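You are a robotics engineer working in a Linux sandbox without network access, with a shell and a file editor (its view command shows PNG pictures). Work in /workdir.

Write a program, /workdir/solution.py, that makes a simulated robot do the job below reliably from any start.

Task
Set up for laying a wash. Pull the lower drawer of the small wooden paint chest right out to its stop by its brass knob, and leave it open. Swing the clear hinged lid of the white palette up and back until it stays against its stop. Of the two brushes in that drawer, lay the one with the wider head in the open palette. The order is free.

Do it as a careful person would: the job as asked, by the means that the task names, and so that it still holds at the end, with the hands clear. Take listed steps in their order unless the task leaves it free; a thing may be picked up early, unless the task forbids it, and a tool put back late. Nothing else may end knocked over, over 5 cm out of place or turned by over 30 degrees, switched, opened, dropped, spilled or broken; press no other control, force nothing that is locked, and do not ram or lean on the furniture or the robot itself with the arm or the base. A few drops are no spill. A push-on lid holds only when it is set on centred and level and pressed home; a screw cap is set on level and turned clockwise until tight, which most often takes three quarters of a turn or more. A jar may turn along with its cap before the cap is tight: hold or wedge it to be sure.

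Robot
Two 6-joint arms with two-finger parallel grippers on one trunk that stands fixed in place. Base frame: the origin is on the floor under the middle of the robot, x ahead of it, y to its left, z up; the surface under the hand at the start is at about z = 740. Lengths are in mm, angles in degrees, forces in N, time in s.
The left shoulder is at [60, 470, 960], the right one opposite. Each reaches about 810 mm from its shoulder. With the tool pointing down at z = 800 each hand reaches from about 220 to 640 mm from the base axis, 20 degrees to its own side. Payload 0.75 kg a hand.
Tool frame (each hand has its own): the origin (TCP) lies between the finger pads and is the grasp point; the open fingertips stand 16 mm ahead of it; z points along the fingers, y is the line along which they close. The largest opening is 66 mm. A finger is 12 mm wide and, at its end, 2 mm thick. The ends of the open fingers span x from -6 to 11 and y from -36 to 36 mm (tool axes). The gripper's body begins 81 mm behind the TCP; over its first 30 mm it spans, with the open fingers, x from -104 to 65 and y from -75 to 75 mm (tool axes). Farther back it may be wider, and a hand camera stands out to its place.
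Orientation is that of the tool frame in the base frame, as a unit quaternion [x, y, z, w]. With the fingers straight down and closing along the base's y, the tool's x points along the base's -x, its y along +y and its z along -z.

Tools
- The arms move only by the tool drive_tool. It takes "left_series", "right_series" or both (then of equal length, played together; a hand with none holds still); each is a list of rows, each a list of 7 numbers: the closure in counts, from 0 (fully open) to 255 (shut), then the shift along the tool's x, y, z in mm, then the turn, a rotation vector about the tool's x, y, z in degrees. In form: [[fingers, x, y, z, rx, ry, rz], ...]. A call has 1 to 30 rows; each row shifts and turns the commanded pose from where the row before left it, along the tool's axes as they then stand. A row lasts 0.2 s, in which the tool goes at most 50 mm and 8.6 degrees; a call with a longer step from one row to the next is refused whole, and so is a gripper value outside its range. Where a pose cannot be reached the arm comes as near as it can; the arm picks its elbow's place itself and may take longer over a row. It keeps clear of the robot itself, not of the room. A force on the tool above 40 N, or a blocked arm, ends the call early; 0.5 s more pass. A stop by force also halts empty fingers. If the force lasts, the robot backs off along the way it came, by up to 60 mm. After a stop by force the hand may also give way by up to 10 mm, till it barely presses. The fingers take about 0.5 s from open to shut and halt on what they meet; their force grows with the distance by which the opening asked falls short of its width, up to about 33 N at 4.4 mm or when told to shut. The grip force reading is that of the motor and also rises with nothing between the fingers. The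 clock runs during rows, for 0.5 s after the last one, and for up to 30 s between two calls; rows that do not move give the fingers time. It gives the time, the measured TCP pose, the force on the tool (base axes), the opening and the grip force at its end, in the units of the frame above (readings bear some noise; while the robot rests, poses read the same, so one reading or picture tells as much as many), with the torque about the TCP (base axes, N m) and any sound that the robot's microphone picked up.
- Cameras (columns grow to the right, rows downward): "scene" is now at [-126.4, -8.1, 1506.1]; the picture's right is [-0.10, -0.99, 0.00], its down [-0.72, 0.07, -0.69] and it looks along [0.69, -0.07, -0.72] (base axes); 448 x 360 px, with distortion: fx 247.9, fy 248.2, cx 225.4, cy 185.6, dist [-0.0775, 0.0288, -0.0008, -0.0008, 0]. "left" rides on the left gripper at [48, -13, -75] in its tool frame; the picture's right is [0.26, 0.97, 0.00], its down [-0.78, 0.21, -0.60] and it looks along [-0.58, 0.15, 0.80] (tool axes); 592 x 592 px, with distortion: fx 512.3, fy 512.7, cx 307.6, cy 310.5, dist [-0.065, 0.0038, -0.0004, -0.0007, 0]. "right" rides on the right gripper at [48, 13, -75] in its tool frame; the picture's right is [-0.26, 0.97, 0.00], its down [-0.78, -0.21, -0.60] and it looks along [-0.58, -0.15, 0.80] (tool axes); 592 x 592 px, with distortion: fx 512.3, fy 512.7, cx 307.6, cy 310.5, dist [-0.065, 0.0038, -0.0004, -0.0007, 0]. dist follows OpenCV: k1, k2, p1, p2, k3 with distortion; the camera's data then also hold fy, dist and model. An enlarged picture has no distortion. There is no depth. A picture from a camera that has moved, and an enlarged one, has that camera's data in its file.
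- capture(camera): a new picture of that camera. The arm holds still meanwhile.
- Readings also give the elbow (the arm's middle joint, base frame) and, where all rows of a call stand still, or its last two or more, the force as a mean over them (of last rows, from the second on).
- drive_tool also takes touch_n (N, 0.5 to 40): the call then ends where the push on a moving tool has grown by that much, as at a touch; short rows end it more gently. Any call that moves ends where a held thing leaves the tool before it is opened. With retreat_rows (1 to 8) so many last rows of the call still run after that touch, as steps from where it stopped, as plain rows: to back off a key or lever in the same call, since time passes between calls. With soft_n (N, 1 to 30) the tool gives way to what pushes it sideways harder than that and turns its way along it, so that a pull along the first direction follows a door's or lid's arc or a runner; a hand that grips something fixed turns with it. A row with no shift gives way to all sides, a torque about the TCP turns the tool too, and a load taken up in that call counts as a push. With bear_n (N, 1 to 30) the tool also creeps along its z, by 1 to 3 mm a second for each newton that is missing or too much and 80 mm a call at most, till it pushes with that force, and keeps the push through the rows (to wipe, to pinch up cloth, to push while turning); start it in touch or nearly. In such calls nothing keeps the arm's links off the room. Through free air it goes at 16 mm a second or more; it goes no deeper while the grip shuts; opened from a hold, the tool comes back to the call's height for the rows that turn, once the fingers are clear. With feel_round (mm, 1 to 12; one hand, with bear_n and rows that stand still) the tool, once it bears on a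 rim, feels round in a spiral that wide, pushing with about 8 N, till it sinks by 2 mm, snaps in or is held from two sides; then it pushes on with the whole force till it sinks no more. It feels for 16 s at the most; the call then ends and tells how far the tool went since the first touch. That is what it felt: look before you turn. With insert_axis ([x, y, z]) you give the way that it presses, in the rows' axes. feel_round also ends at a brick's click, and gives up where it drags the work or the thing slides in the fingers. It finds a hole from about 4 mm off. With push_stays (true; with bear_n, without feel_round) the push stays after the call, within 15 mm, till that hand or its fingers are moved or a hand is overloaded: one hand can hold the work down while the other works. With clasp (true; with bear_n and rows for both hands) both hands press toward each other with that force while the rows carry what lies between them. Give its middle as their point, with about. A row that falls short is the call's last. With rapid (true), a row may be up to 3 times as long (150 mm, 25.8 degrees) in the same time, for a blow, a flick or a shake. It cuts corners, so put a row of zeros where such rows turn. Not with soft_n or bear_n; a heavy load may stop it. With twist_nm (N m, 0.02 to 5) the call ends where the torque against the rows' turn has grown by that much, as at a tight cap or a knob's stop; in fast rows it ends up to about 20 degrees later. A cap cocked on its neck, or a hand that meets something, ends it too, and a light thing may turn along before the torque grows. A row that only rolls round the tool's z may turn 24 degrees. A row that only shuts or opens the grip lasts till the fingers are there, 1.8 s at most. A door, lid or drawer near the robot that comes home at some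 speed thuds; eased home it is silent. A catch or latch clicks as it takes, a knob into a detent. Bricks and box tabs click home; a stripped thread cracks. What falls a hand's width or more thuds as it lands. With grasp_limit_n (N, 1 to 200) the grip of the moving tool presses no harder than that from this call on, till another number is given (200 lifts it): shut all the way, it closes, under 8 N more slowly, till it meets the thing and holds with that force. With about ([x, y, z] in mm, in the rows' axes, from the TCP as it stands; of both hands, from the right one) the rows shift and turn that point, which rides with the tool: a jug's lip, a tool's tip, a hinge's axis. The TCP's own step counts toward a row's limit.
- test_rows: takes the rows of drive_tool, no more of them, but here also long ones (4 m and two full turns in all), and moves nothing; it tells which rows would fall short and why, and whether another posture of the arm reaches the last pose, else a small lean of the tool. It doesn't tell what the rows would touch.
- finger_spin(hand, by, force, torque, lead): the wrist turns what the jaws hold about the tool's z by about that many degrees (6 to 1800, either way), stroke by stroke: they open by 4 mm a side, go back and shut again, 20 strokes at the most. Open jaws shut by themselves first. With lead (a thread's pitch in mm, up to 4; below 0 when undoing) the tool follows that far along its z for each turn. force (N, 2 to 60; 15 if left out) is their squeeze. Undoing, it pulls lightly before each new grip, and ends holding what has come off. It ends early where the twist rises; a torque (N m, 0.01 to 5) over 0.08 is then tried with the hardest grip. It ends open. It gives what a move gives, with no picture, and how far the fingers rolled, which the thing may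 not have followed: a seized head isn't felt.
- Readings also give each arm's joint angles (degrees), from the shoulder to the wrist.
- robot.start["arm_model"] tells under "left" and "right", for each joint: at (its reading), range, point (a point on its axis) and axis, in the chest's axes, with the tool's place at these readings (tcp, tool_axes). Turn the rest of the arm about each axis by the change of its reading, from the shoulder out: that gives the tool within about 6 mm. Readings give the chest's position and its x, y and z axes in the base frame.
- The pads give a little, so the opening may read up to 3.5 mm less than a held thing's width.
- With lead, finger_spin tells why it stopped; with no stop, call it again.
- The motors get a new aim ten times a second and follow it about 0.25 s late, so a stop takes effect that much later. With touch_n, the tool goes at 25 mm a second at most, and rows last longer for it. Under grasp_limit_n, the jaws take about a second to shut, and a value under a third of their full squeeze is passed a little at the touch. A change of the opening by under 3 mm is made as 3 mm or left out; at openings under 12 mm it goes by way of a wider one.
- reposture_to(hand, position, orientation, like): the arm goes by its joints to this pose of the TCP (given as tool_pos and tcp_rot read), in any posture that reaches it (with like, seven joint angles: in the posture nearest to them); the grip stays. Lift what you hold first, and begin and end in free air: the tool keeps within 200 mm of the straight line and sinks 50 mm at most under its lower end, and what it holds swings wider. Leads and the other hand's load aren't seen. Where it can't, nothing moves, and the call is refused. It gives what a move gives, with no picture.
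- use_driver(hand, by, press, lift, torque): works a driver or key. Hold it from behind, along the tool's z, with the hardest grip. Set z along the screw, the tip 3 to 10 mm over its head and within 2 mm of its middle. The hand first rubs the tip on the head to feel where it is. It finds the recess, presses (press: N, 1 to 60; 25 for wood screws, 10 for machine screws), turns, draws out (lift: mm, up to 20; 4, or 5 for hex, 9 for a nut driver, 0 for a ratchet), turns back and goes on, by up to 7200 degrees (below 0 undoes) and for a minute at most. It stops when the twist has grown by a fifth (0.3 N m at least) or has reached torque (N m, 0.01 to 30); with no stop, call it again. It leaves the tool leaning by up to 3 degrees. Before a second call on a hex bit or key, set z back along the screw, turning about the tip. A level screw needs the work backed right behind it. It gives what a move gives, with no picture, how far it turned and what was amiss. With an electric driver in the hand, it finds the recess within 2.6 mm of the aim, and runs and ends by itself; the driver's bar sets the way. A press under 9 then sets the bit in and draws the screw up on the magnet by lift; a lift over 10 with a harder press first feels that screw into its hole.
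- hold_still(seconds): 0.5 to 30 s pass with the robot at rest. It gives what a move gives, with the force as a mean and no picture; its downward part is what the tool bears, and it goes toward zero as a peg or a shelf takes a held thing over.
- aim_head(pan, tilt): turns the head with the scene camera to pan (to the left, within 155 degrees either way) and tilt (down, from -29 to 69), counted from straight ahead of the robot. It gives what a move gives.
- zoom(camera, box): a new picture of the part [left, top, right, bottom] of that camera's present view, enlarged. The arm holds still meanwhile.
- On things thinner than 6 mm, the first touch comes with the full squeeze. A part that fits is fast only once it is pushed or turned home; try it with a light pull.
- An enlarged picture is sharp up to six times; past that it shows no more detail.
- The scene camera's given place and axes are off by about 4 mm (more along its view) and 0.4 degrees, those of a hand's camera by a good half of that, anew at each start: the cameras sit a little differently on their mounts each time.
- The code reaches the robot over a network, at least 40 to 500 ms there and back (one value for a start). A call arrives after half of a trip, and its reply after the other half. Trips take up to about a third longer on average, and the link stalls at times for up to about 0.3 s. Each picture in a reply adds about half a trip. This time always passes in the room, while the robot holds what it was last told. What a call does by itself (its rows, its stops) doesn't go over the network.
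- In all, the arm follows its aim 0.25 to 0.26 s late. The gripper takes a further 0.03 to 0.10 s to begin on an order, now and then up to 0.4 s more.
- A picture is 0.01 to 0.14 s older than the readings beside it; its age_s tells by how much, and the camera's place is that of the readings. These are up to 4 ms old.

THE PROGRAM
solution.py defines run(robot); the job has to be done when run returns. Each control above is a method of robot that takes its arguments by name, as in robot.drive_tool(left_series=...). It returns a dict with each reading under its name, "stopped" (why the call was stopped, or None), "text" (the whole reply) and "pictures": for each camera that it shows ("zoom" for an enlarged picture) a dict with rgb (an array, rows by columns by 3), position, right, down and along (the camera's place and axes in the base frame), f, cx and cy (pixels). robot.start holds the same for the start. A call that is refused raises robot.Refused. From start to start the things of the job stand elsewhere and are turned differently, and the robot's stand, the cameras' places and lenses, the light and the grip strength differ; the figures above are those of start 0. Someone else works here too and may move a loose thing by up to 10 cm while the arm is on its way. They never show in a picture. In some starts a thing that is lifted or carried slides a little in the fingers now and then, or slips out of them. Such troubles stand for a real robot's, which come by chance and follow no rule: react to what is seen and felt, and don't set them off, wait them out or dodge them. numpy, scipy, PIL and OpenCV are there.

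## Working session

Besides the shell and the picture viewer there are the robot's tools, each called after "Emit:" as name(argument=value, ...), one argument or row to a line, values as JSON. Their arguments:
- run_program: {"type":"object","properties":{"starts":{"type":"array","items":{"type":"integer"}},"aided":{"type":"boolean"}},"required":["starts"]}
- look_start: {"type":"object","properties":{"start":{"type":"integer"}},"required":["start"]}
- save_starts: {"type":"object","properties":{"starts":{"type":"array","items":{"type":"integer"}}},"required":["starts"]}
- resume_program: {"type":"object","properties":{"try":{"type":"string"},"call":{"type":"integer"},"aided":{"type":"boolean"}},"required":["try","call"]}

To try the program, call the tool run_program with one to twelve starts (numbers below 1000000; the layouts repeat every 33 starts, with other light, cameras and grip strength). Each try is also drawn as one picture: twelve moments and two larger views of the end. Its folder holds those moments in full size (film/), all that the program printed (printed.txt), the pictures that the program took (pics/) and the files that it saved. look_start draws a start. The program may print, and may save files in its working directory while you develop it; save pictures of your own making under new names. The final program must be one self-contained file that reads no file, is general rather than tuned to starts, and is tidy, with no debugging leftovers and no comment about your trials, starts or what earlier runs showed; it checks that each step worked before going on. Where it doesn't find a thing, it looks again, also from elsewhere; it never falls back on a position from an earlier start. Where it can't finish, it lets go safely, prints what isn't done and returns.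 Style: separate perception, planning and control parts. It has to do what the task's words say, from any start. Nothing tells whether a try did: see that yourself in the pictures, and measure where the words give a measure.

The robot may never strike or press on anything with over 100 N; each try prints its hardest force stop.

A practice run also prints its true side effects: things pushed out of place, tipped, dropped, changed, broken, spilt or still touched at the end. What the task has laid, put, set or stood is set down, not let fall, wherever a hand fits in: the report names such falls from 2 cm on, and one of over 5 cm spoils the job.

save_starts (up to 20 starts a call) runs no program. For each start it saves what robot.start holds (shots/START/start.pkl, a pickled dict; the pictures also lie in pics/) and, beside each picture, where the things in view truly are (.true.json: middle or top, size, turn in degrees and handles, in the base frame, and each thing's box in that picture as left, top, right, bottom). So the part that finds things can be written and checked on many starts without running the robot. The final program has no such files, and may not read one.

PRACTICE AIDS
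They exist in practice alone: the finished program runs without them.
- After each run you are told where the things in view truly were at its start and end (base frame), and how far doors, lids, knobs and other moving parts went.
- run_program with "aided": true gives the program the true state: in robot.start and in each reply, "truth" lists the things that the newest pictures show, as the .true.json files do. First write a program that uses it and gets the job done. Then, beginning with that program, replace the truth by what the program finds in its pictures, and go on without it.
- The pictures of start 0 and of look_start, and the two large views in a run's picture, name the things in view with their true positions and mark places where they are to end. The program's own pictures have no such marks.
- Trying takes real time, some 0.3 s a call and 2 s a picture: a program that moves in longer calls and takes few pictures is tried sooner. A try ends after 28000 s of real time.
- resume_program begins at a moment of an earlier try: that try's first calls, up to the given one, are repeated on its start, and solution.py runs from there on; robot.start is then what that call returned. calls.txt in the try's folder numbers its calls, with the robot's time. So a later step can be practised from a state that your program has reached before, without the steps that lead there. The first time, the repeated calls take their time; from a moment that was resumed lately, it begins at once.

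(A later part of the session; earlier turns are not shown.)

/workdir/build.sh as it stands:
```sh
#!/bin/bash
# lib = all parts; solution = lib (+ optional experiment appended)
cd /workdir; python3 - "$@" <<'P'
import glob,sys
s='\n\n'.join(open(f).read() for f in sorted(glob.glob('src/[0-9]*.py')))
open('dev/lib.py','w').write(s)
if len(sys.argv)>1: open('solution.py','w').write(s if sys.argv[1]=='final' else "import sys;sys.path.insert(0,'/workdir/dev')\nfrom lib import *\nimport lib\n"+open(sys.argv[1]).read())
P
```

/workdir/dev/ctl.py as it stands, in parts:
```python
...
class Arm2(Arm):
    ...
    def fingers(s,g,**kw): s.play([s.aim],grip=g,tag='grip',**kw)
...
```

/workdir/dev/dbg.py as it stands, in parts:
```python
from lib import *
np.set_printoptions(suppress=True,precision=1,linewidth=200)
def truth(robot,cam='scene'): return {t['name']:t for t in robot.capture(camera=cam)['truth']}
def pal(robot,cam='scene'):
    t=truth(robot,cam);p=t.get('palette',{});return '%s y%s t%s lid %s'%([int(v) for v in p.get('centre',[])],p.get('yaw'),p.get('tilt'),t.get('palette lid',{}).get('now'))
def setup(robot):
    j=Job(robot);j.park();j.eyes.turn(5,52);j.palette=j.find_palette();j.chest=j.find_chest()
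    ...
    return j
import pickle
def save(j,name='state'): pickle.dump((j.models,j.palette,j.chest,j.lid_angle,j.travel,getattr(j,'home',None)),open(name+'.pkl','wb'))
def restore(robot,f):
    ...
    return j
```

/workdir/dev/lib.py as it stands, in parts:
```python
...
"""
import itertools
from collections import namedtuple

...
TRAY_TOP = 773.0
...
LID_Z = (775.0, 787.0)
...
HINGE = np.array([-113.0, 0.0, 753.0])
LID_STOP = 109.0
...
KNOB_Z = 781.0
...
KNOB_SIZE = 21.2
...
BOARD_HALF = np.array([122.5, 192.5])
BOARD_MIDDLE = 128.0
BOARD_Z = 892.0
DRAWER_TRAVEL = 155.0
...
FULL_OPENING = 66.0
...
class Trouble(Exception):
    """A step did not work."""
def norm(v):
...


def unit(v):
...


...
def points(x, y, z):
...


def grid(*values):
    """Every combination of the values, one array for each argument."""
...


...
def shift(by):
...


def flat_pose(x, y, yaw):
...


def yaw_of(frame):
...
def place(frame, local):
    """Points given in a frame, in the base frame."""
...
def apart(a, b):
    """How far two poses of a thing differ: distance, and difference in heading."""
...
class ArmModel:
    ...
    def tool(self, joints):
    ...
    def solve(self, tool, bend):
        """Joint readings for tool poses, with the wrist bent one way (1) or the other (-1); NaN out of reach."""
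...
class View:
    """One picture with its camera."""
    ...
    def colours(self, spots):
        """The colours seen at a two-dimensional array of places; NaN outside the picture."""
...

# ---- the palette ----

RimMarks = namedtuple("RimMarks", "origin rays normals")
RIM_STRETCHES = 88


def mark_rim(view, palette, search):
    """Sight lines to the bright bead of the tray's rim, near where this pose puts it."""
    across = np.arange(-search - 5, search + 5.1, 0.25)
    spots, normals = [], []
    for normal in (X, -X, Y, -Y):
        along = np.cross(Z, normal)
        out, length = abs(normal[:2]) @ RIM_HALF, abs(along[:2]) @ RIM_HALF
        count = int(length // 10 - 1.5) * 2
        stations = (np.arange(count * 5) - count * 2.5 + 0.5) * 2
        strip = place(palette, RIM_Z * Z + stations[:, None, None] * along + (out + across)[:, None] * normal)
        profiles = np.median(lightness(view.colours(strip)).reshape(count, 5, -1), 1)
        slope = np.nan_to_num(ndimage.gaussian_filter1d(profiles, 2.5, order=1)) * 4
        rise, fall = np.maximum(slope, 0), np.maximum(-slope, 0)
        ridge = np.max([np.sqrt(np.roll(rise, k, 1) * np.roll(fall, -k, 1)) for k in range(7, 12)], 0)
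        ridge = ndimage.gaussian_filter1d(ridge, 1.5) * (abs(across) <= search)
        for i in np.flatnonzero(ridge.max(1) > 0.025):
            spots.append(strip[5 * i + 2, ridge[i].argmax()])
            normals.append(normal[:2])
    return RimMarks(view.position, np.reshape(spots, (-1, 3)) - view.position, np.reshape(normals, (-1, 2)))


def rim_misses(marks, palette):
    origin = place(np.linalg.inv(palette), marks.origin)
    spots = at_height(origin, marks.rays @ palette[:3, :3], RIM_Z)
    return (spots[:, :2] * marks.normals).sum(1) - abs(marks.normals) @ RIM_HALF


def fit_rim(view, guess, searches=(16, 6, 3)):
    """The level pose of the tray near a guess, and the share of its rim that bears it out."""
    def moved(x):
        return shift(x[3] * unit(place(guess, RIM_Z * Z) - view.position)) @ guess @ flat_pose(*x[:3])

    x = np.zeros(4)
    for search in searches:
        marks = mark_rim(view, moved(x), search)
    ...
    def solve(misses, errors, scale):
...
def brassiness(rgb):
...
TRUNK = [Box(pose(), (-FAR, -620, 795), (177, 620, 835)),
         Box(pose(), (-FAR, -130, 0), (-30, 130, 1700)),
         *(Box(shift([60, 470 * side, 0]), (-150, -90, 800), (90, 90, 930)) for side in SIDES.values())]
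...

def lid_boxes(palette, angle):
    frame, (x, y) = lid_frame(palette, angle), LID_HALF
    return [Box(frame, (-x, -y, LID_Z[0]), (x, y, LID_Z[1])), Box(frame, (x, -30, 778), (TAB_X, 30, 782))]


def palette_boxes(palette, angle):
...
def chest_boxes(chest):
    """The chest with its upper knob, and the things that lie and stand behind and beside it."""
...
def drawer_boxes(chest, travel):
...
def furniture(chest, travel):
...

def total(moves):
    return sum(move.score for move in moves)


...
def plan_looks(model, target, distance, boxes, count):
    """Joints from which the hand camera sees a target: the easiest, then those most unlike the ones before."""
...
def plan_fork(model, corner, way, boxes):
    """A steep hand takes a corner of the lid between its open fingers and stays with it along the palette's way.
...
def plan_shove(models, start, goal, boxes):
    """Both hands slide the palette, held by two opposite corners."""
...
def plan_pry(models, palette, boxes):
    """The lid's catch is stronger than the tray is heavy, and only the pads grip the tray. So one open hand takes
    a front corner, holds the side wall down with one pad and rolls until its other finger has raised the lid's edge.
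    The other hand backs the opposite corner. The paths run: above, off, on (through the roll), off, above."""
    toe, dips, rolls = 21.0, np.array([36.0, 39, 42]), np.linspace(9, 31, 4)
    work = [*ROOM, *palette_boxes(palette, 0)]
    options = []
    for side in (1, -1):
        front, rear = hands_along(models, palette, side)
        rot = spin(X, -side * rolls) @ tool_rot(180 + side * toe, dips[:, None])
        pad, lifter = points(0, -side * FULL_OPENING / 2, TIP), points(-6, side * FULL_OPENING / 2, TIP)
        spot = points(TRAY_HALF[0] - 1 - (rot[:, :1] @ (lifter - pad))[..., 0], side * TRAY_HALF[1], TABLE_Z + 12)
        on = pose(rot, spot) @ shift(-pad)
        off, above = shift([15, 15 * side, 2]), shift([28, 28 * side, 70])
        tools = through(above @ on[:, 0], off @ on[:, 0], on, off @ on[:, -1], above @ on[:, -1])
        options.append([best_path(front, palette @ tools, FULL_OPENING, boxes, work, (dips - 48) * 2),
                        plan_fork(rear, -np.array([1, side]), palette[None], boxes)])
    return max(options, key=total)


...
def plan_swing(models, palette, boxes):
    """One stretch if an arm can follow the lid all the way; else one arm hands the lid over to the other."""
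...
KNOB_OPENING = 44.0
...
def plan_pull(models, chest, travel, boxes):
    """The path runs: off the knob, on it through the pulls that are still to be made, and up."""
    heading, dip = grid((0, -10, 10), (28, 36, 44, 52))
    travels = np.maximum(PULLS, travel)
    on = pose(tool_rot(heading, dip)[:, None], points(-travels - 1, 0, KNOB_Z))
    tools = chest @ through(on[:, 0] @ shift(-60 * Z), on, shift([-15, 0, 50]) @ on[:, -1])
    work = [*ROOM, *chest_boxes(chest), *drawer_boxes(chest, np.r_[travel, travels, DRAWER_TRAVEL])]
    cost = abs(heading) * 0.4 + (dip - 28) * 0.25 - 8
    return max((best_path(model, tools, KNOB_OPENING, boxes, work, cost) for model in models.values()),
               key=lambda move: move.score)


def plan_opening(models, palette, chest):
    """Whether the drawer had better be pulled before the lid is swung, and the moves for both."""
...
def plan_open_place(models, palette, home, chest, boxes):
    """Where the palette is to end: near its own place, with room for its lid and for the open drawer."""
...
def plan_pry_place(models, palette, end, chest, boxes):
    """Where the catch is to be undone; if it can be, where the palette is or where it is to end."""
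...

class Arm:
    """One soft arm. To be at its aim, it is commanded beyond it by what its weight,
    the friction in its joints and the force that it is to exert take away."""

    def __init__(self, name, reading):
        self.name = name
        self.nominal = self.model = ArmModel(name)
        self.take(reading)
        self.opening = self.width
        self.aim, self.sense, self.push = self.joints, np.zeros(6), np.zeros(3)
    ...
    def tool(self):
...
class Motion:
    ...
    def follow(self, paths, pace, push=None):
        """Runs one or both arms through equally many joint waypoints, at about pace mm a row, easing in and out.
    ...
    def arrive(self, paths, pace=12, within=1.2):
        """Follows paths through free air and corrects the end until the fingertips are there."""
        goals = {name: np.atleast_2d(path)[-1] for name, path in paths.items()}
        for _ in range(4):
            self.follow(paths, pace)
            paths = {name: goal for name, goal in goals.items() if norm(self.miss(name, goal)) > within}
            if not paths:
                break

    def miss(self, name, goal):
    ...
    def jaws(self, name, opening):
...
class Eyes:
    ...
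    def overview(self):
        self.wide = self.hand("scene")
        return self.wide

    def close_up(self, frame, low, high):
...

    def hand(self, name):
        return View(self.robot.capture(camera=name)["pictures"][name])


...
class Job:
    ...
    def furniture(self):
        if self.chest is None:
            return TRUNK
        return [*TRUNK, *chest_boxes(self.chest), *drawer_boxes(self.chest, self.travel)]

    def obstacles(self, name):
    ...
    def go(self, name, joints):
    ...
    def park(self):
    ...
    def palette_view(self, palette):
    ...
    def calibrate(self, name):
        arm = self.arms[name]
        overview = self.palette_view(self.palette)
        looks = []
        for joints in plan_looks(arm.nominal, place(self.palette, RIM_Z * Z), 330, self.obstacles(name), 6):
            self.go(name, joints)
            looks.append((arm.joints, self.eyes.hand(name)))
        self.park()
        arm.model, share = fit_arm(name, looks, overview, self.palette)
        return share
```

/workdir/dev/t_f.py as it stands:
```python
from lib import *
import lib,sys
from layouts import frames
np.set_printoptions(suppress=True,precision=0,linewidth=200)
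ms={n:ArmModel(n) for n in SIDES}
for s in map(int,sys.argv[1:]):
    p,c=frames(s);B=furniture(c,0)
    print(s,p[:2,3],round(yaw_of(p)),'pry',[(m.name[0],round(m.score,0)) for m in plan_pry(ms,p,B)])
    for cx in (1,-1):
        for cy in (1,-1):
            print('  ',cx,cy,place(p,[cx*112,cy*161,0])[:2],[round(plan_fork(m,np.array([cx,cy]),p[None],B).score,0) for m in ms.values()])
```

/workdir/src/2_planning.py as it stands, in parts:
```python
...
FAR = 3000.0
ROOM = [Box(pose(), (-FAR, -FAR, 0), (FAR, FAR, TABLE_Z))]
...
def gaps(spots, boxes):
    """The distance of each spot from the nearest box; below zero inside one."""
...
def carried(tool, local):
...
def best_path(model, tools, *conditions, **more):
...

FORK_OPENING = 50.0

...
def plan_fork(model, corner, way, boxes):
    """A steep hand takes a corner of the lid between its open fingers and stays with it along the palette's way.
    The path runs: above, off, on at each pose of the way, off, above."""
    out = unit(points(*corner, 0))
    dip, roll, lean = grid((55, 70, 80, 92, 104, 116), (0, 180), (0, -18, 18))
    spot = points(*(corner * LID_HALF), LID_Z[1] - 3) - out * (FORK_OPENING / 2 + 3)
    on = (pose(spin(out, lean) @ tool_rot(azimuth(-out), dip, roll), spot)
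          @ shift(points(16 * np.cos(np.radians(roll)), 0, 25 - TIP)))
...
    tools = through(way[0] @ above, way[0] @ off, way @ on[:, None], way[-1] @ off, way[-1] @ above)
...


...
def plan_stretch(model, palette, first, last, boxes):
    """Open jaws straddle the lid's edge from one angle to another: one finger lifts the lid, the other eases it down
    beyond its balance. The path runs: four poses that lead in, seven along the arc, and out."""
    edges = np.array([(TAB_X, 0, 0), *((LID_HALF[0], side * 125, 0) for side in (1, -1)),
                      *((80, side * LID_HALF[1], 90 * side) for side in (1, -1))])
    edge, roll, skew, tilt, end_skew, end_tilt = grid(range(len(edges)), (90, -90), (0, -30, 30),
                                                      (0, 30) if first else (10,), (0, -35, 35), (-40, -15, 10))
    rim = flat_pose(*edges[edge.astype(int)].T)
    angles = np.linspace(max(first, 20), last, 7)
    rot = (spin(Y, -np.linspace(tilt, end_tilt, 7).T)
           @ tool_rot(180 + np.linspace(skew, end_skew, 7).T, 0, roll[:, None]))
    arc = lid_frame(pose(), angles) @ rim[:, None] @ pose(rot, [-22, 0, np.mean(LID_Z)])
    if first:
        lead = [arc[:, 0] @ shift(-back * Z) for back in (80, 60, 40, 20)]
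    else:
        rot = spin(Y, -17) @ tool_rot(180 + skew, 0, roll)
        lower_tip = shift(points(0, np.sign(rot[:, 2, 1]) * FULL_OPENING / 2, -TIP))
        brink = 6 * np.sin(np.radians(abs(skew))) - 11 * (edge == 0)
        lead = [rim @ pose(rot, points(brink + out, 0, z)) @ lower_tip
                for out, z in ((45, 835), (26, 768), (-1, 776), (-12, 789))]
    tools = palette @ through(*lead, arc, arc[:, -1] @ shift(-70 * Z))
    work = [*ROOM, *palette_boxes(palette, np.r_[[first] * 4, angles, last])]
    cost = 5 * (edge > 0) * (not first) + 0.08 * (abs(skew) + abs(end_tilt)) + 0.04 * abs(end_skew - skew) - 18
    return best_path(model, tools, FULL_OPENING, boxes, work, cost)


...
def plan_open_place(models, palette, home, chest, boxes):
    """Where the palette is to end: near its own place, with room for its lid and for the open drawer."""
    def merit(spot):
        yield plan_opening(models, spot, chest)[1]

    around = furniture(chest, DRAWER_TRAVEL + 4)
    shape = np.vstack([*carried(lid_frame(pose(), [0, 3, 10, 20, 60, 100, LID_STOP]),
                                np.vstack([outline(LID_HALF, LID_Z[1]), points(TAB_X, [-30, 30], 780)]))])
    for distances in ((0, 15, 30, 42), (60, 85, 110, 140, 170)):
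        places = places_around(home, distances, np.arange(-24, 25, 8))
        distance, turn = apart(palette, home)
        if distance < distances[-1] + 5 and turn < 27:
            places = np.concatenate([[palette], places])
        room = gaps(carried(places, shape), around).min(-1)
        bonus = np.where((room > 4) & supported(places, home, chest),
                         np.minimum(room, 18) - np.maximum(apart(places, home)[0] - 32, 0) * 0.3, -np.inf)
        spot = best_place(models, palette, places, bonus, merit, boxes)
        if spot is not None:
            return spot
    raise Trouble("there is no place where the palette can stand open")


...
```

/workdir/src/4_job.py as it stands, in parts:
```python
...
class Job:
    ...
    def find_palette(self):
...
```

```bash
cd /workdir; tail -3 runs/036_start22/printed.txt; python3 - <<'E'
s=open('src/2_planning.py').read()
s=s.replace("grid((70, 80, 92), (0, 180), (0, -18, 18))","grid((55, 70, 80, 92, 104, 116), (0, 180), (0, -18, 18))")
s=s.replace("off, above = shift(20 * out) @ on, shift(26 * out + 70 * Z) @ on","off, above = shift(14 * out) @ on, shift(14 * out + 70 * Z) @ on")
s=s.replace('''    cost = (dip - 70) * (0.4 if corner[0] > 0 else 0.1) + abs(lean) * 0.2
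    return best_path(model, tools, FULL_OPENING, boxes, ROOM, cost)''','''    cost = abs(dip - 70) * (0.3 if corner[0] > 0 else 0.15) + abs(lean) * 0.15
    return best_path(model, tools, FORK_OPENING, boxes, ROOM, cost)''')
open('src/2_planning.py','w').write(s)
E
./build.sh; cd dev;  python3 t_f.py 4 17 24 7 32 26 3 | sed 's/np.float64//g'; OMP_NUM_THREADS=1 timeout 570 python3 t_plan.py 3 4 7 17 24 32
```

```text
  File "/workdir/dev/lib.py", line 698, in _send
    raise Trouble(reply["stopped"])
lib.Trouble: stopped in row 3 (left hand): the held thing left the tool; the commanded pose is now the measured one
4 [339.  19.] -178 pry [('r', (-inf)), ('l', (23.0))]
   1 1 [ 233. -146.] [(-inf), (5.0)]
   1 -1 [221. 176.] [(-6.0), (-inf)]
   -1 1 [ 457. -138.] [(-inf), (23.0)]
   -1 -1 [445. 184.] [(23.0), (-inf)]
17 [380.  44.] -93 pry [('r', (-inf)), ('l', (4.0))]
   1 1 [535. -76.] [(-inf), (18.0)]
   1 -1 [213. -59.] [(-18.0), (-13.0)]
   -1 1 [547. 147.] [(21.0), (-inf)]
   -1 -1 [225. 164.] [(4.0), (-inf)]
24 [407. 151.] -106 pry [('r', (-inf)), ('l', (21.0))]
   1 1 [531.  -1.] [(5.0), (-inf)]
   1 -1 [221.  88.] [(-3.0), (-12.0)]
   -1 1 [593. 214.] [(18.0), (-inf)]
   -1 -1 [283. 303.] [(21.0), (-inf)]
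7 [405. 181.] 90 pry [('l', (-inf)), ('r', (-inf))]
   1 1 [244. 293.] [(11.0), (-inf)]
   1 -1 [566. 293.] [(21.0), (-inf)]
   -1 1 [244.  69.] [(15.0), (13.0)]
   -1 -1 [566.  69.] [(17.0), (-inf)]
32 [444. 138.] 83 pry [('l', (-inf)), ('r', (-inf))]
   1 1 [298. 269.] [(19.0), (-inf)]
   1 -1 [617. 230.] [(14.0), (-inf)]
   -1 1 [271.  46.] [(20.0), (20.0)]
   -1 -1 [590.   7.] [(-inf), (-inf)]
26 [391. -35.] -90 pry [('r', (-inf)), ('l', (9.0))]
   1 1 [ 552. -147.] [(-inf), (19.0)]
   1 -1 [ 230. -147.] [(-inf), (2.0)]
   -1 1 [552.  77.] [(14.0), (-inf)]
   -1 -1 [230.  77.] [(9.0), (-1.0)]
3 [392. 180.] -113 pry [('r', (-inf)), ('l', (21.0))]
   1 1 [496.  14.] [(10.0), (16.0)]
   1 -1 [200. 140.] [(-inf), (-inf)]
   -1 1 [584. 220.] [(18.0), (-inf)]
   -1 -1 [288. 346.] [(21.0), (-inf)]
 3  392  180 -113 end(   0    0   0) pry(   0    0 -12) end(   0    0 -12) | pry r21 l22 lid1 r27 r21 l37 shove r16 l21 2s
 4  339   19 -178 end(   0    0   0) pry(   0    0  36) end(  13   -8  16) | pry r22 l22 lid1 r27 r24 shove r4 l22 shove r21 l22 36s
 7  405  181   90 end(   0    0   0) pry( -18  -30  12) end( -18  -30  12) | pry l21 r19 lid1 r26 l18 shove l21 r13 17s
17  380   44  -93 end(   0    0   0) pry(   0  -35 -12) end(   0  -35 -12) | pry r21 l18 lid1 r28 r29 l39 shove r18 l4 25s
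24  407  151 -106 end(   0    0   0) pry(   0    0  36) end(   0    0  24) | pry r23 l23 lid1 r26 r32 l36 shove r-12 l17 shove r20 l23 23s
32  444  138   83 end(   0   15  16) pry(   0    0  36) end(  -8   13  24) | pry l21 r24 lid1 r26 l31 r39 shove l13 r20 shove l23 r24 3s
```

```bash
cd /workdir && python3 - <<'E'
s=open('src/1_perception.py').read()
s+='''

def find_knob(view, expected):
    """The middle of the brass ball that a hand camera sees near an expected place, or None."""
    yellow, _ = brassiness(cv2.GaussianBlur(view.rgb.astype(np.float32), (0, 0), 1.2))
    balls = []
    for level in (0.21, 0.24, 0.27, 0.30, 0.34, 0.38):
        mask = cv2.morphologyEx((yellow > level).astype(np.uint8), cv2.MORPH_OPEN, np.ones((3, 3)))
        for contour in cv2.findContours(mask, cv2.RETR_EXTERNAL, cv2.CHAIN_APPROX_NONE)[0]:
            hull = cv2.convexHull(contour)
            area = cv2.contourArea(hull)
            if area < 900:
                continue
            rays = view.rays(hull[:, 0])
            axis = np.linalg.lstsq(rays, np.ones(len(rays)), rcond=None)[0]
            middle = view.position + unit(axis) * KNOB_SIZE / 2 / np.sqrt(axis @ axis - 1)
            roundness = area / (np.pi * cv2.minEnclosingCircle(hull)[1] ** 2)
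            if roundness > 0.75 and norm(middle - expected) < 18:
                balls.append((roundness, middle))
    return max(balls, key=lambda ball: ball[0])[1] if balls else None


def track_chest(before, after, chest):
    """The chest's pose in a later view, from how far the board on its top has slid."""
    margin = 60
    xs, ys = (np.arange(-half - margin - 8, half + margin + 8) for half in BOARD_HALF)
    spots = place(chest, points(BOARD_MIDDLE + xs[:, None], ys[ys > -2 * margin], BOARD_Z))
    old, new = (np.nan_to_num(view.colours(spots)) for view in (before, after))
    y, x = cv2.minMaxLoc(cv2.matchTemplate(new, old[margin:-margin, margin:-margin], cv2.TM_CCOEFF_NORMED))[3]
    return chest @ flat_pose(x - margin, y - margin, 0)
'''
open('src/1_perception.py','w').write(s)

s=open('src/3_control.py').read()
s=s.replace('''                raise Trouble(reply["stopped"])
''','''                raise (Slip if "left the tool" in reply["stopped"] else Trouble)(reply["stopped"])
''')
s=s.replace('''        for _ in range(4):
            self.follow(paths, pace)
''','''        for _ in range(4):
            with contextlib.suppress(Slip):
                self.follow(paths, pace)
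''')
s=s.replace('''class Arm:
''','''class Slip(Trouble):
    """A move ended because something came out from between the fingers."""


class Arm:
''')
s=s.replace('''        self.wide = self.hand("scene")''','''        self.wide = self.picture("scene")''')
s=s.replace('''    def hand(self, name):
        return View(self.robot.capture(camera=name)["pictures"][name])
''','''    def picture(self, camera):
        return View(self.robot.capture(camera=camera)["pictures"][camera])

    def from_hand(self, arm):
        """A hand camera's picture, with the camera where it truly is."""
        view = self.picture(arm.name)
        view.pose = arm.tool @ arm.model.mount @ np.linalg.inv(arm.nominal.tool(arm.joints)) @ view.pose
        return view
''')
open('src/3_control.py','w').write(s)
s=open('src/0_geometry.py').read()
s=s.replace("import itertools\n","import contextlib\nimport itertools\n")
open('src/0_geometry.py','w').write(s)

s=open('src/4_job.py').read()
s=s.replace("self.eyes.hand(name)","self.eyes.picture(name)")
s=s.replace("        return [*TRUNK, *chest_boxes(self.chest), *drawer_boxes(self.chest, self.travel)]","        return furniture(self.chest, self.travel)")
s+='''
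    # ---- the palette ----

    def confirm_palette(self, within=4.0):
        palette, share = fit_rim(self.palette_view(self.palette), self.palette)
        distance, turn = apart(palette, self.palette)
        note("confirm", share, distance, turn)
        if share < 0.25 or distance + 3 * turn > within:
            raise Trouble("the palette is not where it was")
        return palette

    def approach(self, moves, openings):
        if total(moves) == -np.inf:
            raise Trouble("the hands cannot reach the palette")
        for move, opening in zip(moves, openings):
            self.motion.jaws(move.name, opening)
            self.go(move.name, move.joints[0])
        self.confirm_palette()
        self.motion.arrive(at(moves, 1))
        self.confirm_palette()

    def squeeze(self, moves, stage, force, pace=4):
        paths = at(moves, stage)
        ends = [self.arms[name].model.tool(np.atleast_2d(path)[-1])[:3, 3] for name, path in paths.items()]
        across = unit((ends[1] - ends[0]) * [1, 1, 0]) * force
        self.motion.follow(paths, pace, dict(zip(paths, (across - 0.12 * force * Z, -across))))

    def shove(self, goal):
        for _ in range(3):
            distance, turn = apart(self.palette, goal)
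            note("shove", distance, turn)
            if distance + 3 * turn < 7:
                return
            moves = plan_shove(self.models, self.palette, goal, self.furniture())
            note("moves", moves)
            self.approach(moves, (FORK_OPENING, FORK_OPENING))
            self.squeeze(moves, 2, 2)
            self.squeeze(moves, 2, 5)
            self.squeeze(moves, slice(3, -2), 5, pace=7)
            self.motion.arrive(at(moves, -2), 6, within=5)
            self.motion.arrive(at(moves, -1), within=10)
            self.palette = goal
            self.palette = self.confirm_palette(30)

    def pry(self, force):
        moves = plan_pry(self.models, self.palette, self.furniture())
        note("pry", moves)
        self.approach(moves, (FULL_OPENING, FORK_OPENING))
        self.squeeze(moves, 2, 2)
        self.squeeze(moves, 2, force)
        self.squeeze(moves, slice(3, -2), force)
        note("rolled")
        self.squeeze(moves, -3, 0)
        self.motion.arrive(at(moves, -2), 6, within=5)
        self.motion.arrive(at(moves, -1), within=10)
        self.palette = self.confirm_palette(30)

    def swing(self):
        moves = plan_swing(self.models, self.palette, self.furniture())
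        note("swing", moves)
        self.park()
        self.approach(moves[:1], [FULL_OPENING])
        lift, last = moves[:1], moves[-1:]
        self.motion.arrive(at(lift, 2), 6)
        note("under")
        self.motion.follow(at(lift, slice(3, 5)), 6)
        try:
            self.confirm_palette(8)
        except Trouble:
            self.motion.arrive(at(lift, [3, 2, 1]), 5, within=5)
            raise
        self.motion.follow(at(lift, slice(5, -1)), 10)
        note("swung")
        if len(moves) > 1:
            self.motion.jaws(last[0].name, FULL_OPENING)
            self.lid_angle = lid_angle_at(self.palette, self.arms[lift[0].name].tool) - 5
            self.go(last[0].name, last[0].joints[0])
            self.motion.arrive(at(last, 1))
            self.motion.follow(at(last, slice(2, 5)), 8)
            note("joined")
            self.motion.arrive(at(lift, -1), 8, within=10)
            note("handed")
            self.motion.follow(at(last, slice(5, -1)), 10)
        self.lid_angle = LID_STOP
        self.motion.arrive(at(last, -1), 8, within=10)
        self.park()

    def open_palette(self, force):
        end = plan_open_place(self.models, self.palette, self.home, self.chest, self.furniture())
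        self.shove(plan_pry_place(self.models, self.palette, end, self.chest, self.furniture()))
        self.pry(force)
        self.shove(plan_open_place(self.models, self.palette, self.home, self.chest, self.furniture()))

    # ---- the drawer ----

    def board_view(self, chest):
        return self.eyes.close_up(chest, (-70, -130, BOARD_Z), (320, 270, BOARD_Z))

    def pull(self):
        boxes = [*TRUNK, *palette_boxes(self.palette, self.lid_angle)]
        move = plan_pull(self.models, self.chest, self.travel, boxes)
        arm = self.arms[move.name]
        chest = self.chest
        before = self.board_view(chest)
        self.motion.jaws(arm.name, KNOB_OPENING)
        self.go(arm.name, move.joints[0])
        self.motion.arrive(at([move], 0))
        expected = place(chest, [-self.travel, 0, KNOB_Z])
        knob = find_knob(self.eyes.from_hand(arm), expected)
        if knob is None:
            raise Trouble("the knob is not where it was")
        note("knob", knob - expected)
        move = plan_pull({arm.name: arm.model}, shift(knob - expected) @ chest, self.travel, boxes)
        self.motion.arrive(at([move], 1), 7)
        note("width", self.motion.jaws(arm.name, 0))
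        for stage in (2, 3, 4, 5):
            self.motion.follow(at([move], stage), 8, {arm.name: np.zeros(3)})
            self.chest = track_chest(before, self.board_view(chest), chest)
            note("pulled", stage, self.motion.miss(arm.name, move.joints[stage]), arm.width, (self.chest - chest)[:2, 3],
                 self.motion.reply[arm.name + "_contact_force"])
        self.motion.jaws(arm.name, KNOB_OPENING)
        self.travel = DRAWER_TRAVEL
        self.motion.arrive(at([move], slice(-2, None)), 8, within=10)
        self.park()
'''
open('src/4_job.py','w').write(s)

s=open('src/2_planning.py').read()
s=s.replace('''def total(moves):''','''def at(moves, stage):
    return {move.name: move.joints[stage] for move in moves}


def total(moves):''')
s=s.replace("plan_fork(rear, -np.array([1, side]), palette[None], boxes)","plan_fork(rear, -np.array([1, side]), np.array([palette] * len(rolls)), boxes)")
s=s.replace('''def lid_boxes(''','''def lid_angle_at(palette, tool):
    """The angle of a lid that passes between the fingers."""
    x, _, z = place(np.linalg.inv(palette), tool[:3, 3]) - HINGE
    return np.degrees(np.arctan2(z, x) - np.arcsin((np.mean(LID_Z) - HINGE[2]) / np.hypot(x, z)))


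def lid_boxes(''')
s=s.replace("points(-travels - 1, 0, KNOB_Z)","points(-travels - 3, 0, KNOB_Z)")
open('src/2_planning.py','w').write(s)
E
cat > build.sh <<'E'
#!/bin/bash
# lib = all parts (with note() debug calls); final = note() statements stripped; else experiment importing lib
cd /workdir; python3 - "$@" <<'P'
import glob,sys,ast
s='\n\n'.join(open(f).read() for f in sorted(glob.glob('src/[0-9]*.py')))
open('dev/lib.py','w').write(s+"\n\ndef note(*a): pass\n")
if len(sys.argv)>1:
    if sys.argv[1]=='final':
        drop={i for n in ast.walk(ast.parse(s)) if isinstance(n,ast.Expr) and isinstance(n.value,ast.Call) and getattr(n.value.func,'id','')=='note' for i in range(n.lineno,n.end_lineno+1)}
        s=''.join(l for i,l in enumerate(s.splitlines(True),1) if i not in drop and 'self.reply = ' not in l);ast.parse(s)
    else: s="import sys;sys.path.insert(0,'/workdir/dev')\nfrom lib import *\nimport lib\n"+open(sys.argv[1]).read()
    open('solution.py','w').write(s)
P
E
cat >> dev/dbg.py <<'E'
import lib
def fmt(a):
    if isinstance(a,Move): return '%s%.0f'%(a.name[0],a.score)
    if isinstance(a,np.ndarray) and a.shape==(4,4): return '<%.0f %.0f y%.1f>'%(*a[:2,3],yaw_of(a))
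    if isinstance(a,(list,tuple,np.ndarray)) and np.ndim(a if isinstance(a,np.ndarray) else [0])>0: return '['+' '.join(map(fmt,a))+']'
    if isinstance(a,(float,np.floating,np.ndarray)): return '%.2f'%a if abs(a)<1 else '%.1f'%a
    return str(a)
def state(robot):
    r=robot.capture(camera='scene');t={x['name']:x for x in r.get('truth',[])};p=t.get('palette',{})
    return 'T[%s y%s t%s lid %s dr %s]'%(' '.join('%.0f'%v for v in p.get('centre',[])),p.get('yaw'),p.get('tilt'),t.get('palette lid',{}).get('now'),t.get('lower paint drawer',{}).get('now'))
def notes(robot,deep=()):
    def note(tag,*a): print(tag,*map(fmt,a),state(robot) if tag in deep else '',flush=True)
    lib.note=note;return note
E
cat > dev/e_all.py <<'E'
from dbg import *
def run(robot):
    note=notes(robot,('shove','rolled','swing','swung','joined','handed','pulled','end','fail'))
    j=setup(robot);j.home=j.palette;save(j)
    try:
        j.open_palette(18)
        first,_=plan_opening(j.models,j.palette,j.chest)
        if first: j.park();j.pull();j.swing()
        else: j.swing();j.pull()
    except Trouble as e:
        note('fail',e);return
    note('end');save(j,'open')
    j.eyes.close_up(j.palette,(-240,-185,740),(135,185,980))
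    j.eyes.close_up(j.chest,(-170,-200,750),(20,200,815))
    a=j.arms['right']
    for q in plan_looks(a.model,place(j.chest,[-60,0,760]),300,j.obstacles('right'),1):
        j.go('right',q);j.eyes.picture('right')
E
./build.sh dev/e_all.py
```

```text
(no output)
```

Emit:
run_program(
  starts=[0,2,14,16],
  aided=true,
)

```text
start 0: the program ran to its end; ended at 584 s after 205 calls; force stops 0; side effects: none; picture: runs/037_start0/film.png
truly, at the start (base frame, mm): lower paint drawer middle [834.0, -291.0, 769.0], slid to 0.0 (shut 0.0, open 155.0); palette lid middle [444.0, -77.0, 784.0], turned to -0.0 degrees (shut 0.0, open 109.0); palette middle [447.0, -77.0, 756.0], turned 175.0 degrees
truly, at the end (base frame, mm): lower paint drawer middle [677.0, -304.0, 769.0], slid to 155.0 (shut 0.0, open 155.0); palette lid middle [591.0, -110.0, 855.0], turned to 106.7 degrees (shut 0.0, open 109.0); wide wash brush middle [659.0, -305.0, 762.0], turned -85.0 degrees; palette middle [420.0, -65.0, 756.0], turned 165.0 degrees; foliage brush middle [709.0, -301.0, 761.0], turned -85.0 degrees; upper paint drawer middle [832.0, -291.0, 835.0], slid to 0.0 (shut 0.0, open 155.0); test board middle [852.0, -287.0, 890.0], turned -175.0 degrees; paint chest middle [864.0, -288.0, 814.0], turned -175.0 degrees
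truly, parts that move: lower paint drawer slides from 0 (shut) to 155 (open) mm: 0 at the start, 0 to 155 on the way, 155 at the end; palette lid turns from 0 (shut) to 109 (open) degrees: -0 at the start, -0 to 106.7 on the way, 106.7 at the end; upper paint drawer slides from 0 (shut) to 155 (open) mm: 0 at the start, 0 to 0 on the way, 0 at the end
cal [np.float64(0.97), np.float64(0.94)]
shove 0.00 0.00 T[447 -77 756 y175.0 t0 lid -0.0 dr 0.0]
pry [l15 r23] 
confirm 0.95 0.11 0.01 
confirm 0.95 0.13 0.01 
rolled T[448 -80 757 y173.0 t0 lid 5.2 dr 0.0]
confirm 0.92 1.1 2.3 
shove 30.3 5.7 T[448 -76 756 y173.0 t0 lid 2.6 dr 0.0]
moves [l22 r23] 
confirm 0.82 0.28 0.08 
confirm 0.76 0.64 0.06 
confirm 0.85 4.3 1.8 
shove 4.3 1.8 T[423 -58 756 y165.0 t0 lid 2.6 dr 0.0]
moves [l22 r23] 
confirm 0.88 0.04 0.03 
confirm 0.78 0.03 0.03 
confirm 0.89 7.4 3.6 
shove 7.4 3.6 T[428 -60 756 y164.0 t0 lid 2.6 dr 0.0]
moves [l22 r23] 
confirm 0.92 0.13 0.00 
confirm 0.84 0.17 0.01 
confirm 0.89 3.0 2.4 
knob [-5.0 1.6 -0.77] 
width 20.9 
pulled 2 [1.7 -1.6 2.6] 20.9 [0.00 0.00] [23.2 4.4 -8.4] T[421 -59 756 y165.0 t0 lid 2.6 dr 25.4]
pulled 3 [1.9 -1.6 2.7] 20.9 [0.00 0.00] [20.1 4.2 -3.8] T[421 -59 756 y165.0 t0 lid 2.6 dr 70.0]
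pulled 4 [2.5 -1.8 2.8] 20.9 [0.00 0.00] [18.8 2.4 -2.0] T[421 -59 756 y165.0 t0 lid 2.6 dr 114.5]
pulled 5 [5.2 -2.1 3.2] 20.9 [-2.0 -0.16] [24.3 3.4 -5.2] T[421 -59 756 y165.0 t0 lid 2.6 dr 155.0]
swing [l21] T[421 -59 756 y165.0 t0 lid 2.6 dr 155.0]
confirm 0.90 0.02 0.01 
confirm 0.89 0.04 0.00 
under 
confirm 0.94 5.3 0.36 
swung T[420 -65 756 y165.0 t0 lid 106.7 dr 155.0]
end T[420 -65 756 y165.0 t0 lid 106.7 dr 155.0]

start 2: the program ran to its end; ended at 310 s after 103 calls; force stops 0; side effects: lower drawer was not taken as far as it goes; picture: runs/037_start2/film.png
truly, at the start (base frame, mm): lower paint drawer middle [784.0, -241.0, 769.0], slid to 0.0 (shut 0.0, open 155.0); palette lid middle [386.0, 110.0, 784.0], turned to -0.0 degrees (shut 0.0, open 109.0); palette middle [389.0, 111.0, 756.0], turned -172.0 degrees
truly, at the end (base frame, mm): lower paint drawer middle [784.0, -241.0, 769.0], slid to 0.0 (shut 0.0, open 155.0); palette lid middle [429.0, 41.0, 784.0], turned to -0.0 degrees (shut 0.0, open 109.0); palette middle [432.0, 42.0, 756.0], turned -159.0 degrees; sponge middle [780.0, 370.0, 756.0]
truly, parts that move: lower paint drawer slides from 0 (shut) to 155 (open) mm: 0 at the start, 0 to 0 on the way, 0 at the end; palette lid turns from 0 (shut) to 109 (open) degrees: -0 at the start, -0 to -0 on the way, -0 at the end; upper paint drawer slides from 0 (shut) to 155 (open) mm: 0 at the start, 0 to 0 on the way, 0 at the end
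cal [np.float64(0.93), np.float64(0.95)]
shove 0.00 12.0 T[389 111 756 y-172.0 t0 lid -0.0 dr 0.0]
moves [r22 l23] 
confirm 0.88 0.00 0.02 
confirm 0.84 0.08 0.00 
confirm 0.93 1.6 0.86 
shove 1.6 0.86 T[389 112 756 y-159.0 t0 lid -0.0 dr 0.0]
pry [r23 l23] 
confirm 0.94 0.08 0.02 
confirm 0.48 21.3 0.26 
fail the palette is not where it was T[432 42 756 y-159.0 t0 lid -0.0 dr 0.0]

start 14: the program ran to its end; ended at 507 s after 173 calls; force stops 0; side effects: none; picture: runs/037_start14/film.png
truly, at the start (base frame, mm): lower paint drawer middle [734.0, -291.0, 769.0], slid to 0.0 (shut 0.0, open 155.0); palette lid middle [417.0, 100.0, 784.0], turned to -0.0 degrees (shut 0.0, open 109.0); palette middle [414.0, 99.0, 756.0], turned 28.0 degrees
truly, at the end (base frame, mm): lower paint drawer middle [580.0, -303.0, 769.0], slid to 155.0 (shut 0.0, open 155.0); palette lid middle [270.0, 12.0, 853.0], turned to 109.0 degrees (shut 0.0, open 109.0); wide wash brush middle [562.0, -304.0, 762.0], turned -85.0 degrees; palette middle [430.0, 95.0, 756.0], turned 27.0 degrees; foliage brush middle [611.0, -300.0, 761.0], turned -85.0 degrees; upper paint drawer middle [734.0, -291.0, 835.0], slid to 0.0 (shut 0.0, open 155.0); test board middle [755.0, -287.0, 890.0], turned -175.0 degrees; paint chest middle [767.0, -288.0, 814.0], turned -175.0 degrees
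truly, parts that move: lower paint drawer slides from 0 (shut) to 155 (open) mm: 0 at the start, 0 to 155 on the way, 155 at the end; palette lid turns from 0 (shut) to 109 (open) degrees: -0 at the start, -0 to 109 on the way, 109 at the end; upper paint drawer slides from 0 (shut) to 155 (open) mm: 0 at the start, 0 to 0 on the way, 0 at the end; dryer switch slides from 0 (shut) to 12 (open) mm: 0 at the start, 0 to 0 on the way, 0 at the end
cal [np.float64(0.88), np.float64(0.79)]
shove 0.00 0.00 T[414 99 756 y28.0 t0 lid -0.0 dr 0.0]
pry [l21 r24] 
confirm 0.92 0.05 0.01 
confirm 0.92 0.01 0.00 
rolled T[411 99 757 y30.0 t0 lid 3.5 dr 0.0]
confirm 0.92 1.1 1.3 
shove 16.1 1.3 T[413 99 756 y29.0 t0 lid 2.6 dr 0.0]
moves [l23 r24] 
confirm 0.89 0.13 0.02 
confirm 0.90 0.21 0.02 
confirm 0.83 1.6 0.21 
shove 1.6 0.21 T[428 97 756 y28.0 t0 lid 2.6 dr 0.0]
swing [l24] T[428 97 756 y28.0 t0 lid 2.6 dr 0.0]
confirm 0.82 0.03 0.01 
confirm 0.83 0.03 0.01 
under 
confirm 0.94 3.1 0.61 
swung T[430 95 756 y27.0 t0 lid 109.0 dr 0.0]
knob [0.77 -0.73 3.9] 
width 21.2 
pulled 2 [2.8 -0.01 0.70] 21.2 [0.00 0.00] [15.6 4.7 -9.3] T[430 95 756 y27.0 t0 lid 109.0 dr 22.1]
pulled 3 [3.8 -0.03 0.55] 21.2 [0.00 0.00] [15.0 3.2 -4.1] T[430 95 756 y27.0 t0 lid 109.0 dr 65.8]
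pulled 4 [3.2 -0.38 -0.33] 21.2 [0.00 0.00] [14.2 6.1 -5.0] T[430 95 756 y27.0 t0 lid 109.0 dr 111.5]
pulled 5 [5.1 -0.34 -0.63] 20.9 [0.00 0.00] [16.9 4.2 -6.6] T[430 95 756 y27.0 t0 lid 109.0 dr 155.0]
end T[430 95 756 y27.0 t0 lid 109.0 dr 155.0]

start 16: the program ran to its end; ended at 280 s after 79 calls; force stops 0; side effects: palette is still touched; palette lid is still touched; lower drawer was not taken as far as it goes; picture: runs/037_start16/film.png
truly, at the start (base frame, mm): lower paint drawer middle [784.0, -241.0, 769.0], slid to 0.0 (shut 0.0, open 155.0); palette lid middle [403.0, 29.0, 784.0], turned to -0.0 degrees (shut 0.0, open 109.0); palette middle [404.0, 32.0, 756.0], turned -110.0 degrees
truly, at the end (base frame, mm): lower paint drawer middle [784.0, -241.0, 769.0], slid to 0.0 (shut 0.0, open 155.0); palette lid middle [401.0, 28.0, 786.0], turned to 1.0 degrees (shut 0.0, open 109.0); palette middle [402.0, 30.0, 756.0], turned -108.0 degrees; upper paint drawer middle [784.0, -241.0, 835.0], slid to 0.0 (shut 0.0, open 155.0); test board middle [805.0, -237.0, 890.0], turned -175.0 degrees; paint chest middle [817.0, -238.0, 814.0], turned -175.0 degrees
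truly, parts that move: lower paint drawer slides from 0 (shut) to 155 (open) mm: 0 at the start, 0 to 0 on the way, 0 at the end; palette lid turns from 0 (shut) to 109 (open) degrees: -0 at the start, -0 to 1.1 on the way, 1 at the end; upper paint drawer slides from 0 (shut) to 155 (open) mm: 0 at the start, 0 to 0 on the way, 0 at the end
cal [np.float64(0.9), np.float64(0.91)]
shove 0.00 0.00 T[404 32 756 y-110.0 t0 lid -0.0 dr 0.0]
pry [r21 l21] 
confirm 0.84 0.06 0.01 
confirm 0.81 0.16 0.03 
fail stopped in row 9 (left hand): the held thing left the tool; the commanded pose is now the measured one T[402 30 756 y-108.0 t0 lid 1.0 dr 0.0]
```

```bash
cd /workdir; ls runs/037_start14/pics/*.png | tail -28 | xargs -n1 basename | tr '\n' ' '; python3 mont.py v/a.png 3 0.8 $(ls runs/037_start14/pics/*.png | tail -3) $(ls runs/037_start0/pics/*.png | tail -3)
```

```text
102_zoom.png 108_zoom.png 114_scene.png 120_zoom.png 121_scene.png 128_zoom.png 131_zoom.png 138_zoom.png 139_scene.png 140_scene.png 150_zoom.png 155_zoom.png 160_zoom.png 165_scene.png 170_zoom.png 178_right.png 184_zoom.png 185_scene.png 187_zoom.png 188_scene.png 190_zoom.png 191_scene.png 193_zoom.png 194_scene.png 202_scene.png 203_zoom.png 204_zoom.png 207_right.png 
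```

View /workdir/v/a.png

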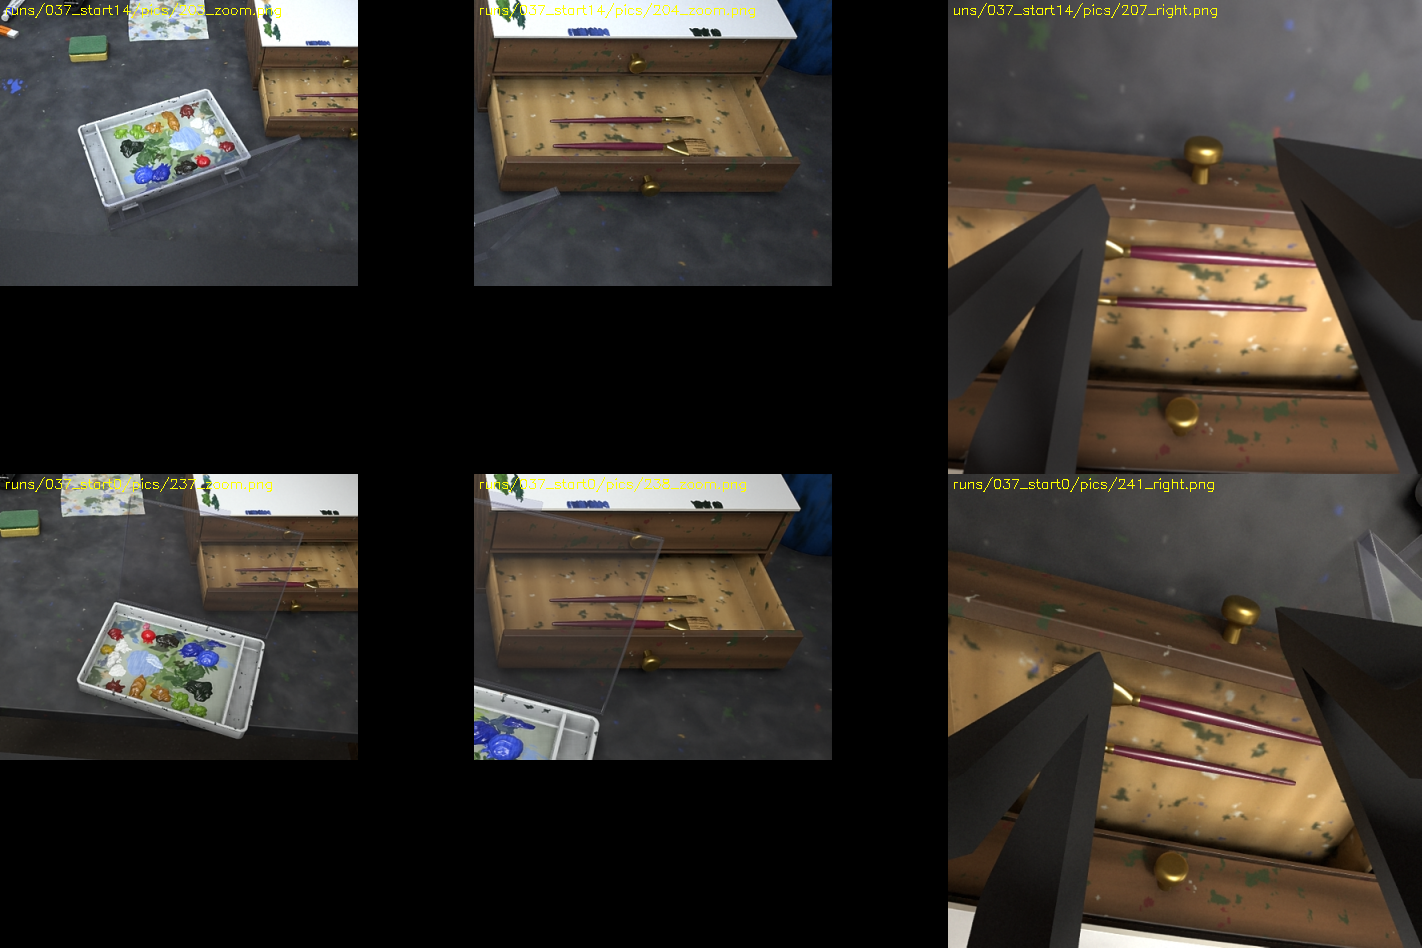

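```bash
cd /workdir && python3 - <<'E'
s=open('src/2_planning.py').read()
s=s.replace('''        room = gaps(carried(places, shape), around).min(-1)
''','''        room = np.minimum(gaps(carried(places, shape), around).min(-1),
                          gaps(np.array([corners] * len(places)), palette_boxes(places, LID_STOP)).min(-1))
''')
s=s.replace('''    shape = np.vstack([*carried(lid_frame''','''    corners = np.vstack([place(box.frame, grid(*zip(np.maximum(box.low, [-FAR, -FAR, TRAY_TOP]), box.high)).T)
                         for box in drawer_boxes(chest, DRAWER_TRAVEL + 4)])
    shape = np.vstack([*carried(lid_frame''')
s=s.replace("FORK_OPENING = 50.0","FORK_OPENING = 66.0")
s=s.replace("(-1, 776), (-12, 789)","(-1, 776), (-9, 793)")
open('src/2_planning.py','w').write(s)
s=open('src/4_job.py').read()
s=s.replace('''            self.squeeze(moves, slice(3, -2), 5, pace=7)
''','''            note("held", goal, [self.motion.miss(m.name, m.joints[2]) for m in moves], [np.degrees(np.arccos(-self.arms[m.name].tool[2, 2])) for m in moves])
            self.squeeze(moves, slice(3, -2), 5, pace=7)
            note("slid", [self.motion.miss(m.name, m.joints[-3]) for m in moves])
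''')
s=s.replace('''        self.motion.follow(at(lift, slice(3, 5)), 6)
''','''        self.motion.follow(at(lift, 3), 6)
        note("raised")
        self.motion.follow(at(lift, 4), 6)
''')
s=s.replace('note("confirm", share, distance, turn)','note("confirm", share, distance, turn) if share < 0.6 or distance + 3 * turn > 2 else 0')
open('src/4_job.py','w').write(s)
E
cat > dev/e_all.py <<'E'
from dbg import *
def run(robot):
    note=notes(robot,('shove','held','slid','under','raised','rolled','swing','swung','joined','handed','end','fail'))
    j=setup(robot);j.home=j.palette;save(j)
    for k in range(2):
      try:
        if j.lid_angle<100: j.open_palette(18)
        first,_=plan_opening(j.models,j.palette,j.chest)
        if first: j.park();j.pull();j.swing()
        else: j.swing();j.pull()
        break
      except Trouble as e:
        note('fail',e)
        if k or j.lid_angle: return
        for n,a in j.arms.items():
            q=a.model.solve(shift(70*Z)@a.tool,np.sign(a.joints[4]))
            if np.isfinite(q).all(): j.motion.arrive({n:q},within=20)
        j.park();j.palette=j.home=j.find_palette()
    note('end');save(j,'open')
    j.palette_view(j.palette)
    j.eyes.close_up(j.chest,(-170,-200,750),(20,200,815))
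E
./build.sh dev/e_all.py; cd dev; OMP_NUM_THREADS=1 timeout 570 python3 t_plan.py 0 3 4 7 9 17 22 24 32
```

```text
 0  447  -77  175 end( -36   21 -16) pry( -36   21 -16) end( -36   21 -16) | pry l23 r23 DRAWER1 r19 r14 shove l23 r23 1s
 3  392  180 -113 end(   0    0   0) pry(   0    0 -12) end(   0    0 -12) | pry r21 l22 lid1 r27 r21 l37 shove r15 l21 7s
 4  339   19 -178 end(   0    0   0) pry(   0    0  36) end(  13   -8  16) | pry r22 l22 lid1 r27 r24 shove r4 l22 shove r21 l22 51s
 7  405  181   90 end(   0    0   0) pry( -18  -30  12) end( -18  -30  12) | pry l21 r18 lid1 r26 l18 shove l22 r12 25s
 9  405   29  107 end(   0   85   0) pry(   0    0   0) end(   0   85   0) | pry l21 r23 lid1 r27 l31 r39 shove l23 r23 3s
17  380   44  -93 end(   0    0   0) pry(   0  -35 -12) end(   0  -35 -12) | pry r21 l18 lid1 r28 r29 l39 shove r18 l3 37s
22  396   18 -141 end( -21   36  24) pry(   0    0   0) end( -21   36  24) | pry r22 l22 lid1 r26 r22 l41 shove r23 l21 3s
24  407  151 -106 end(   0    0   0) pry(   0    0  36) end(   0    0  24) | pry r23 l23 lid1 r26 r32 l36 shove r-5 l18 shove r21 l23 36s
32  444  138   83 end(   0   15  16) pry(   0    0  36) end(  -8   13  24) | pry l21 r24 lid1 r26 l31 r39 shove l14 r23 shove l23 r24 4s
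```

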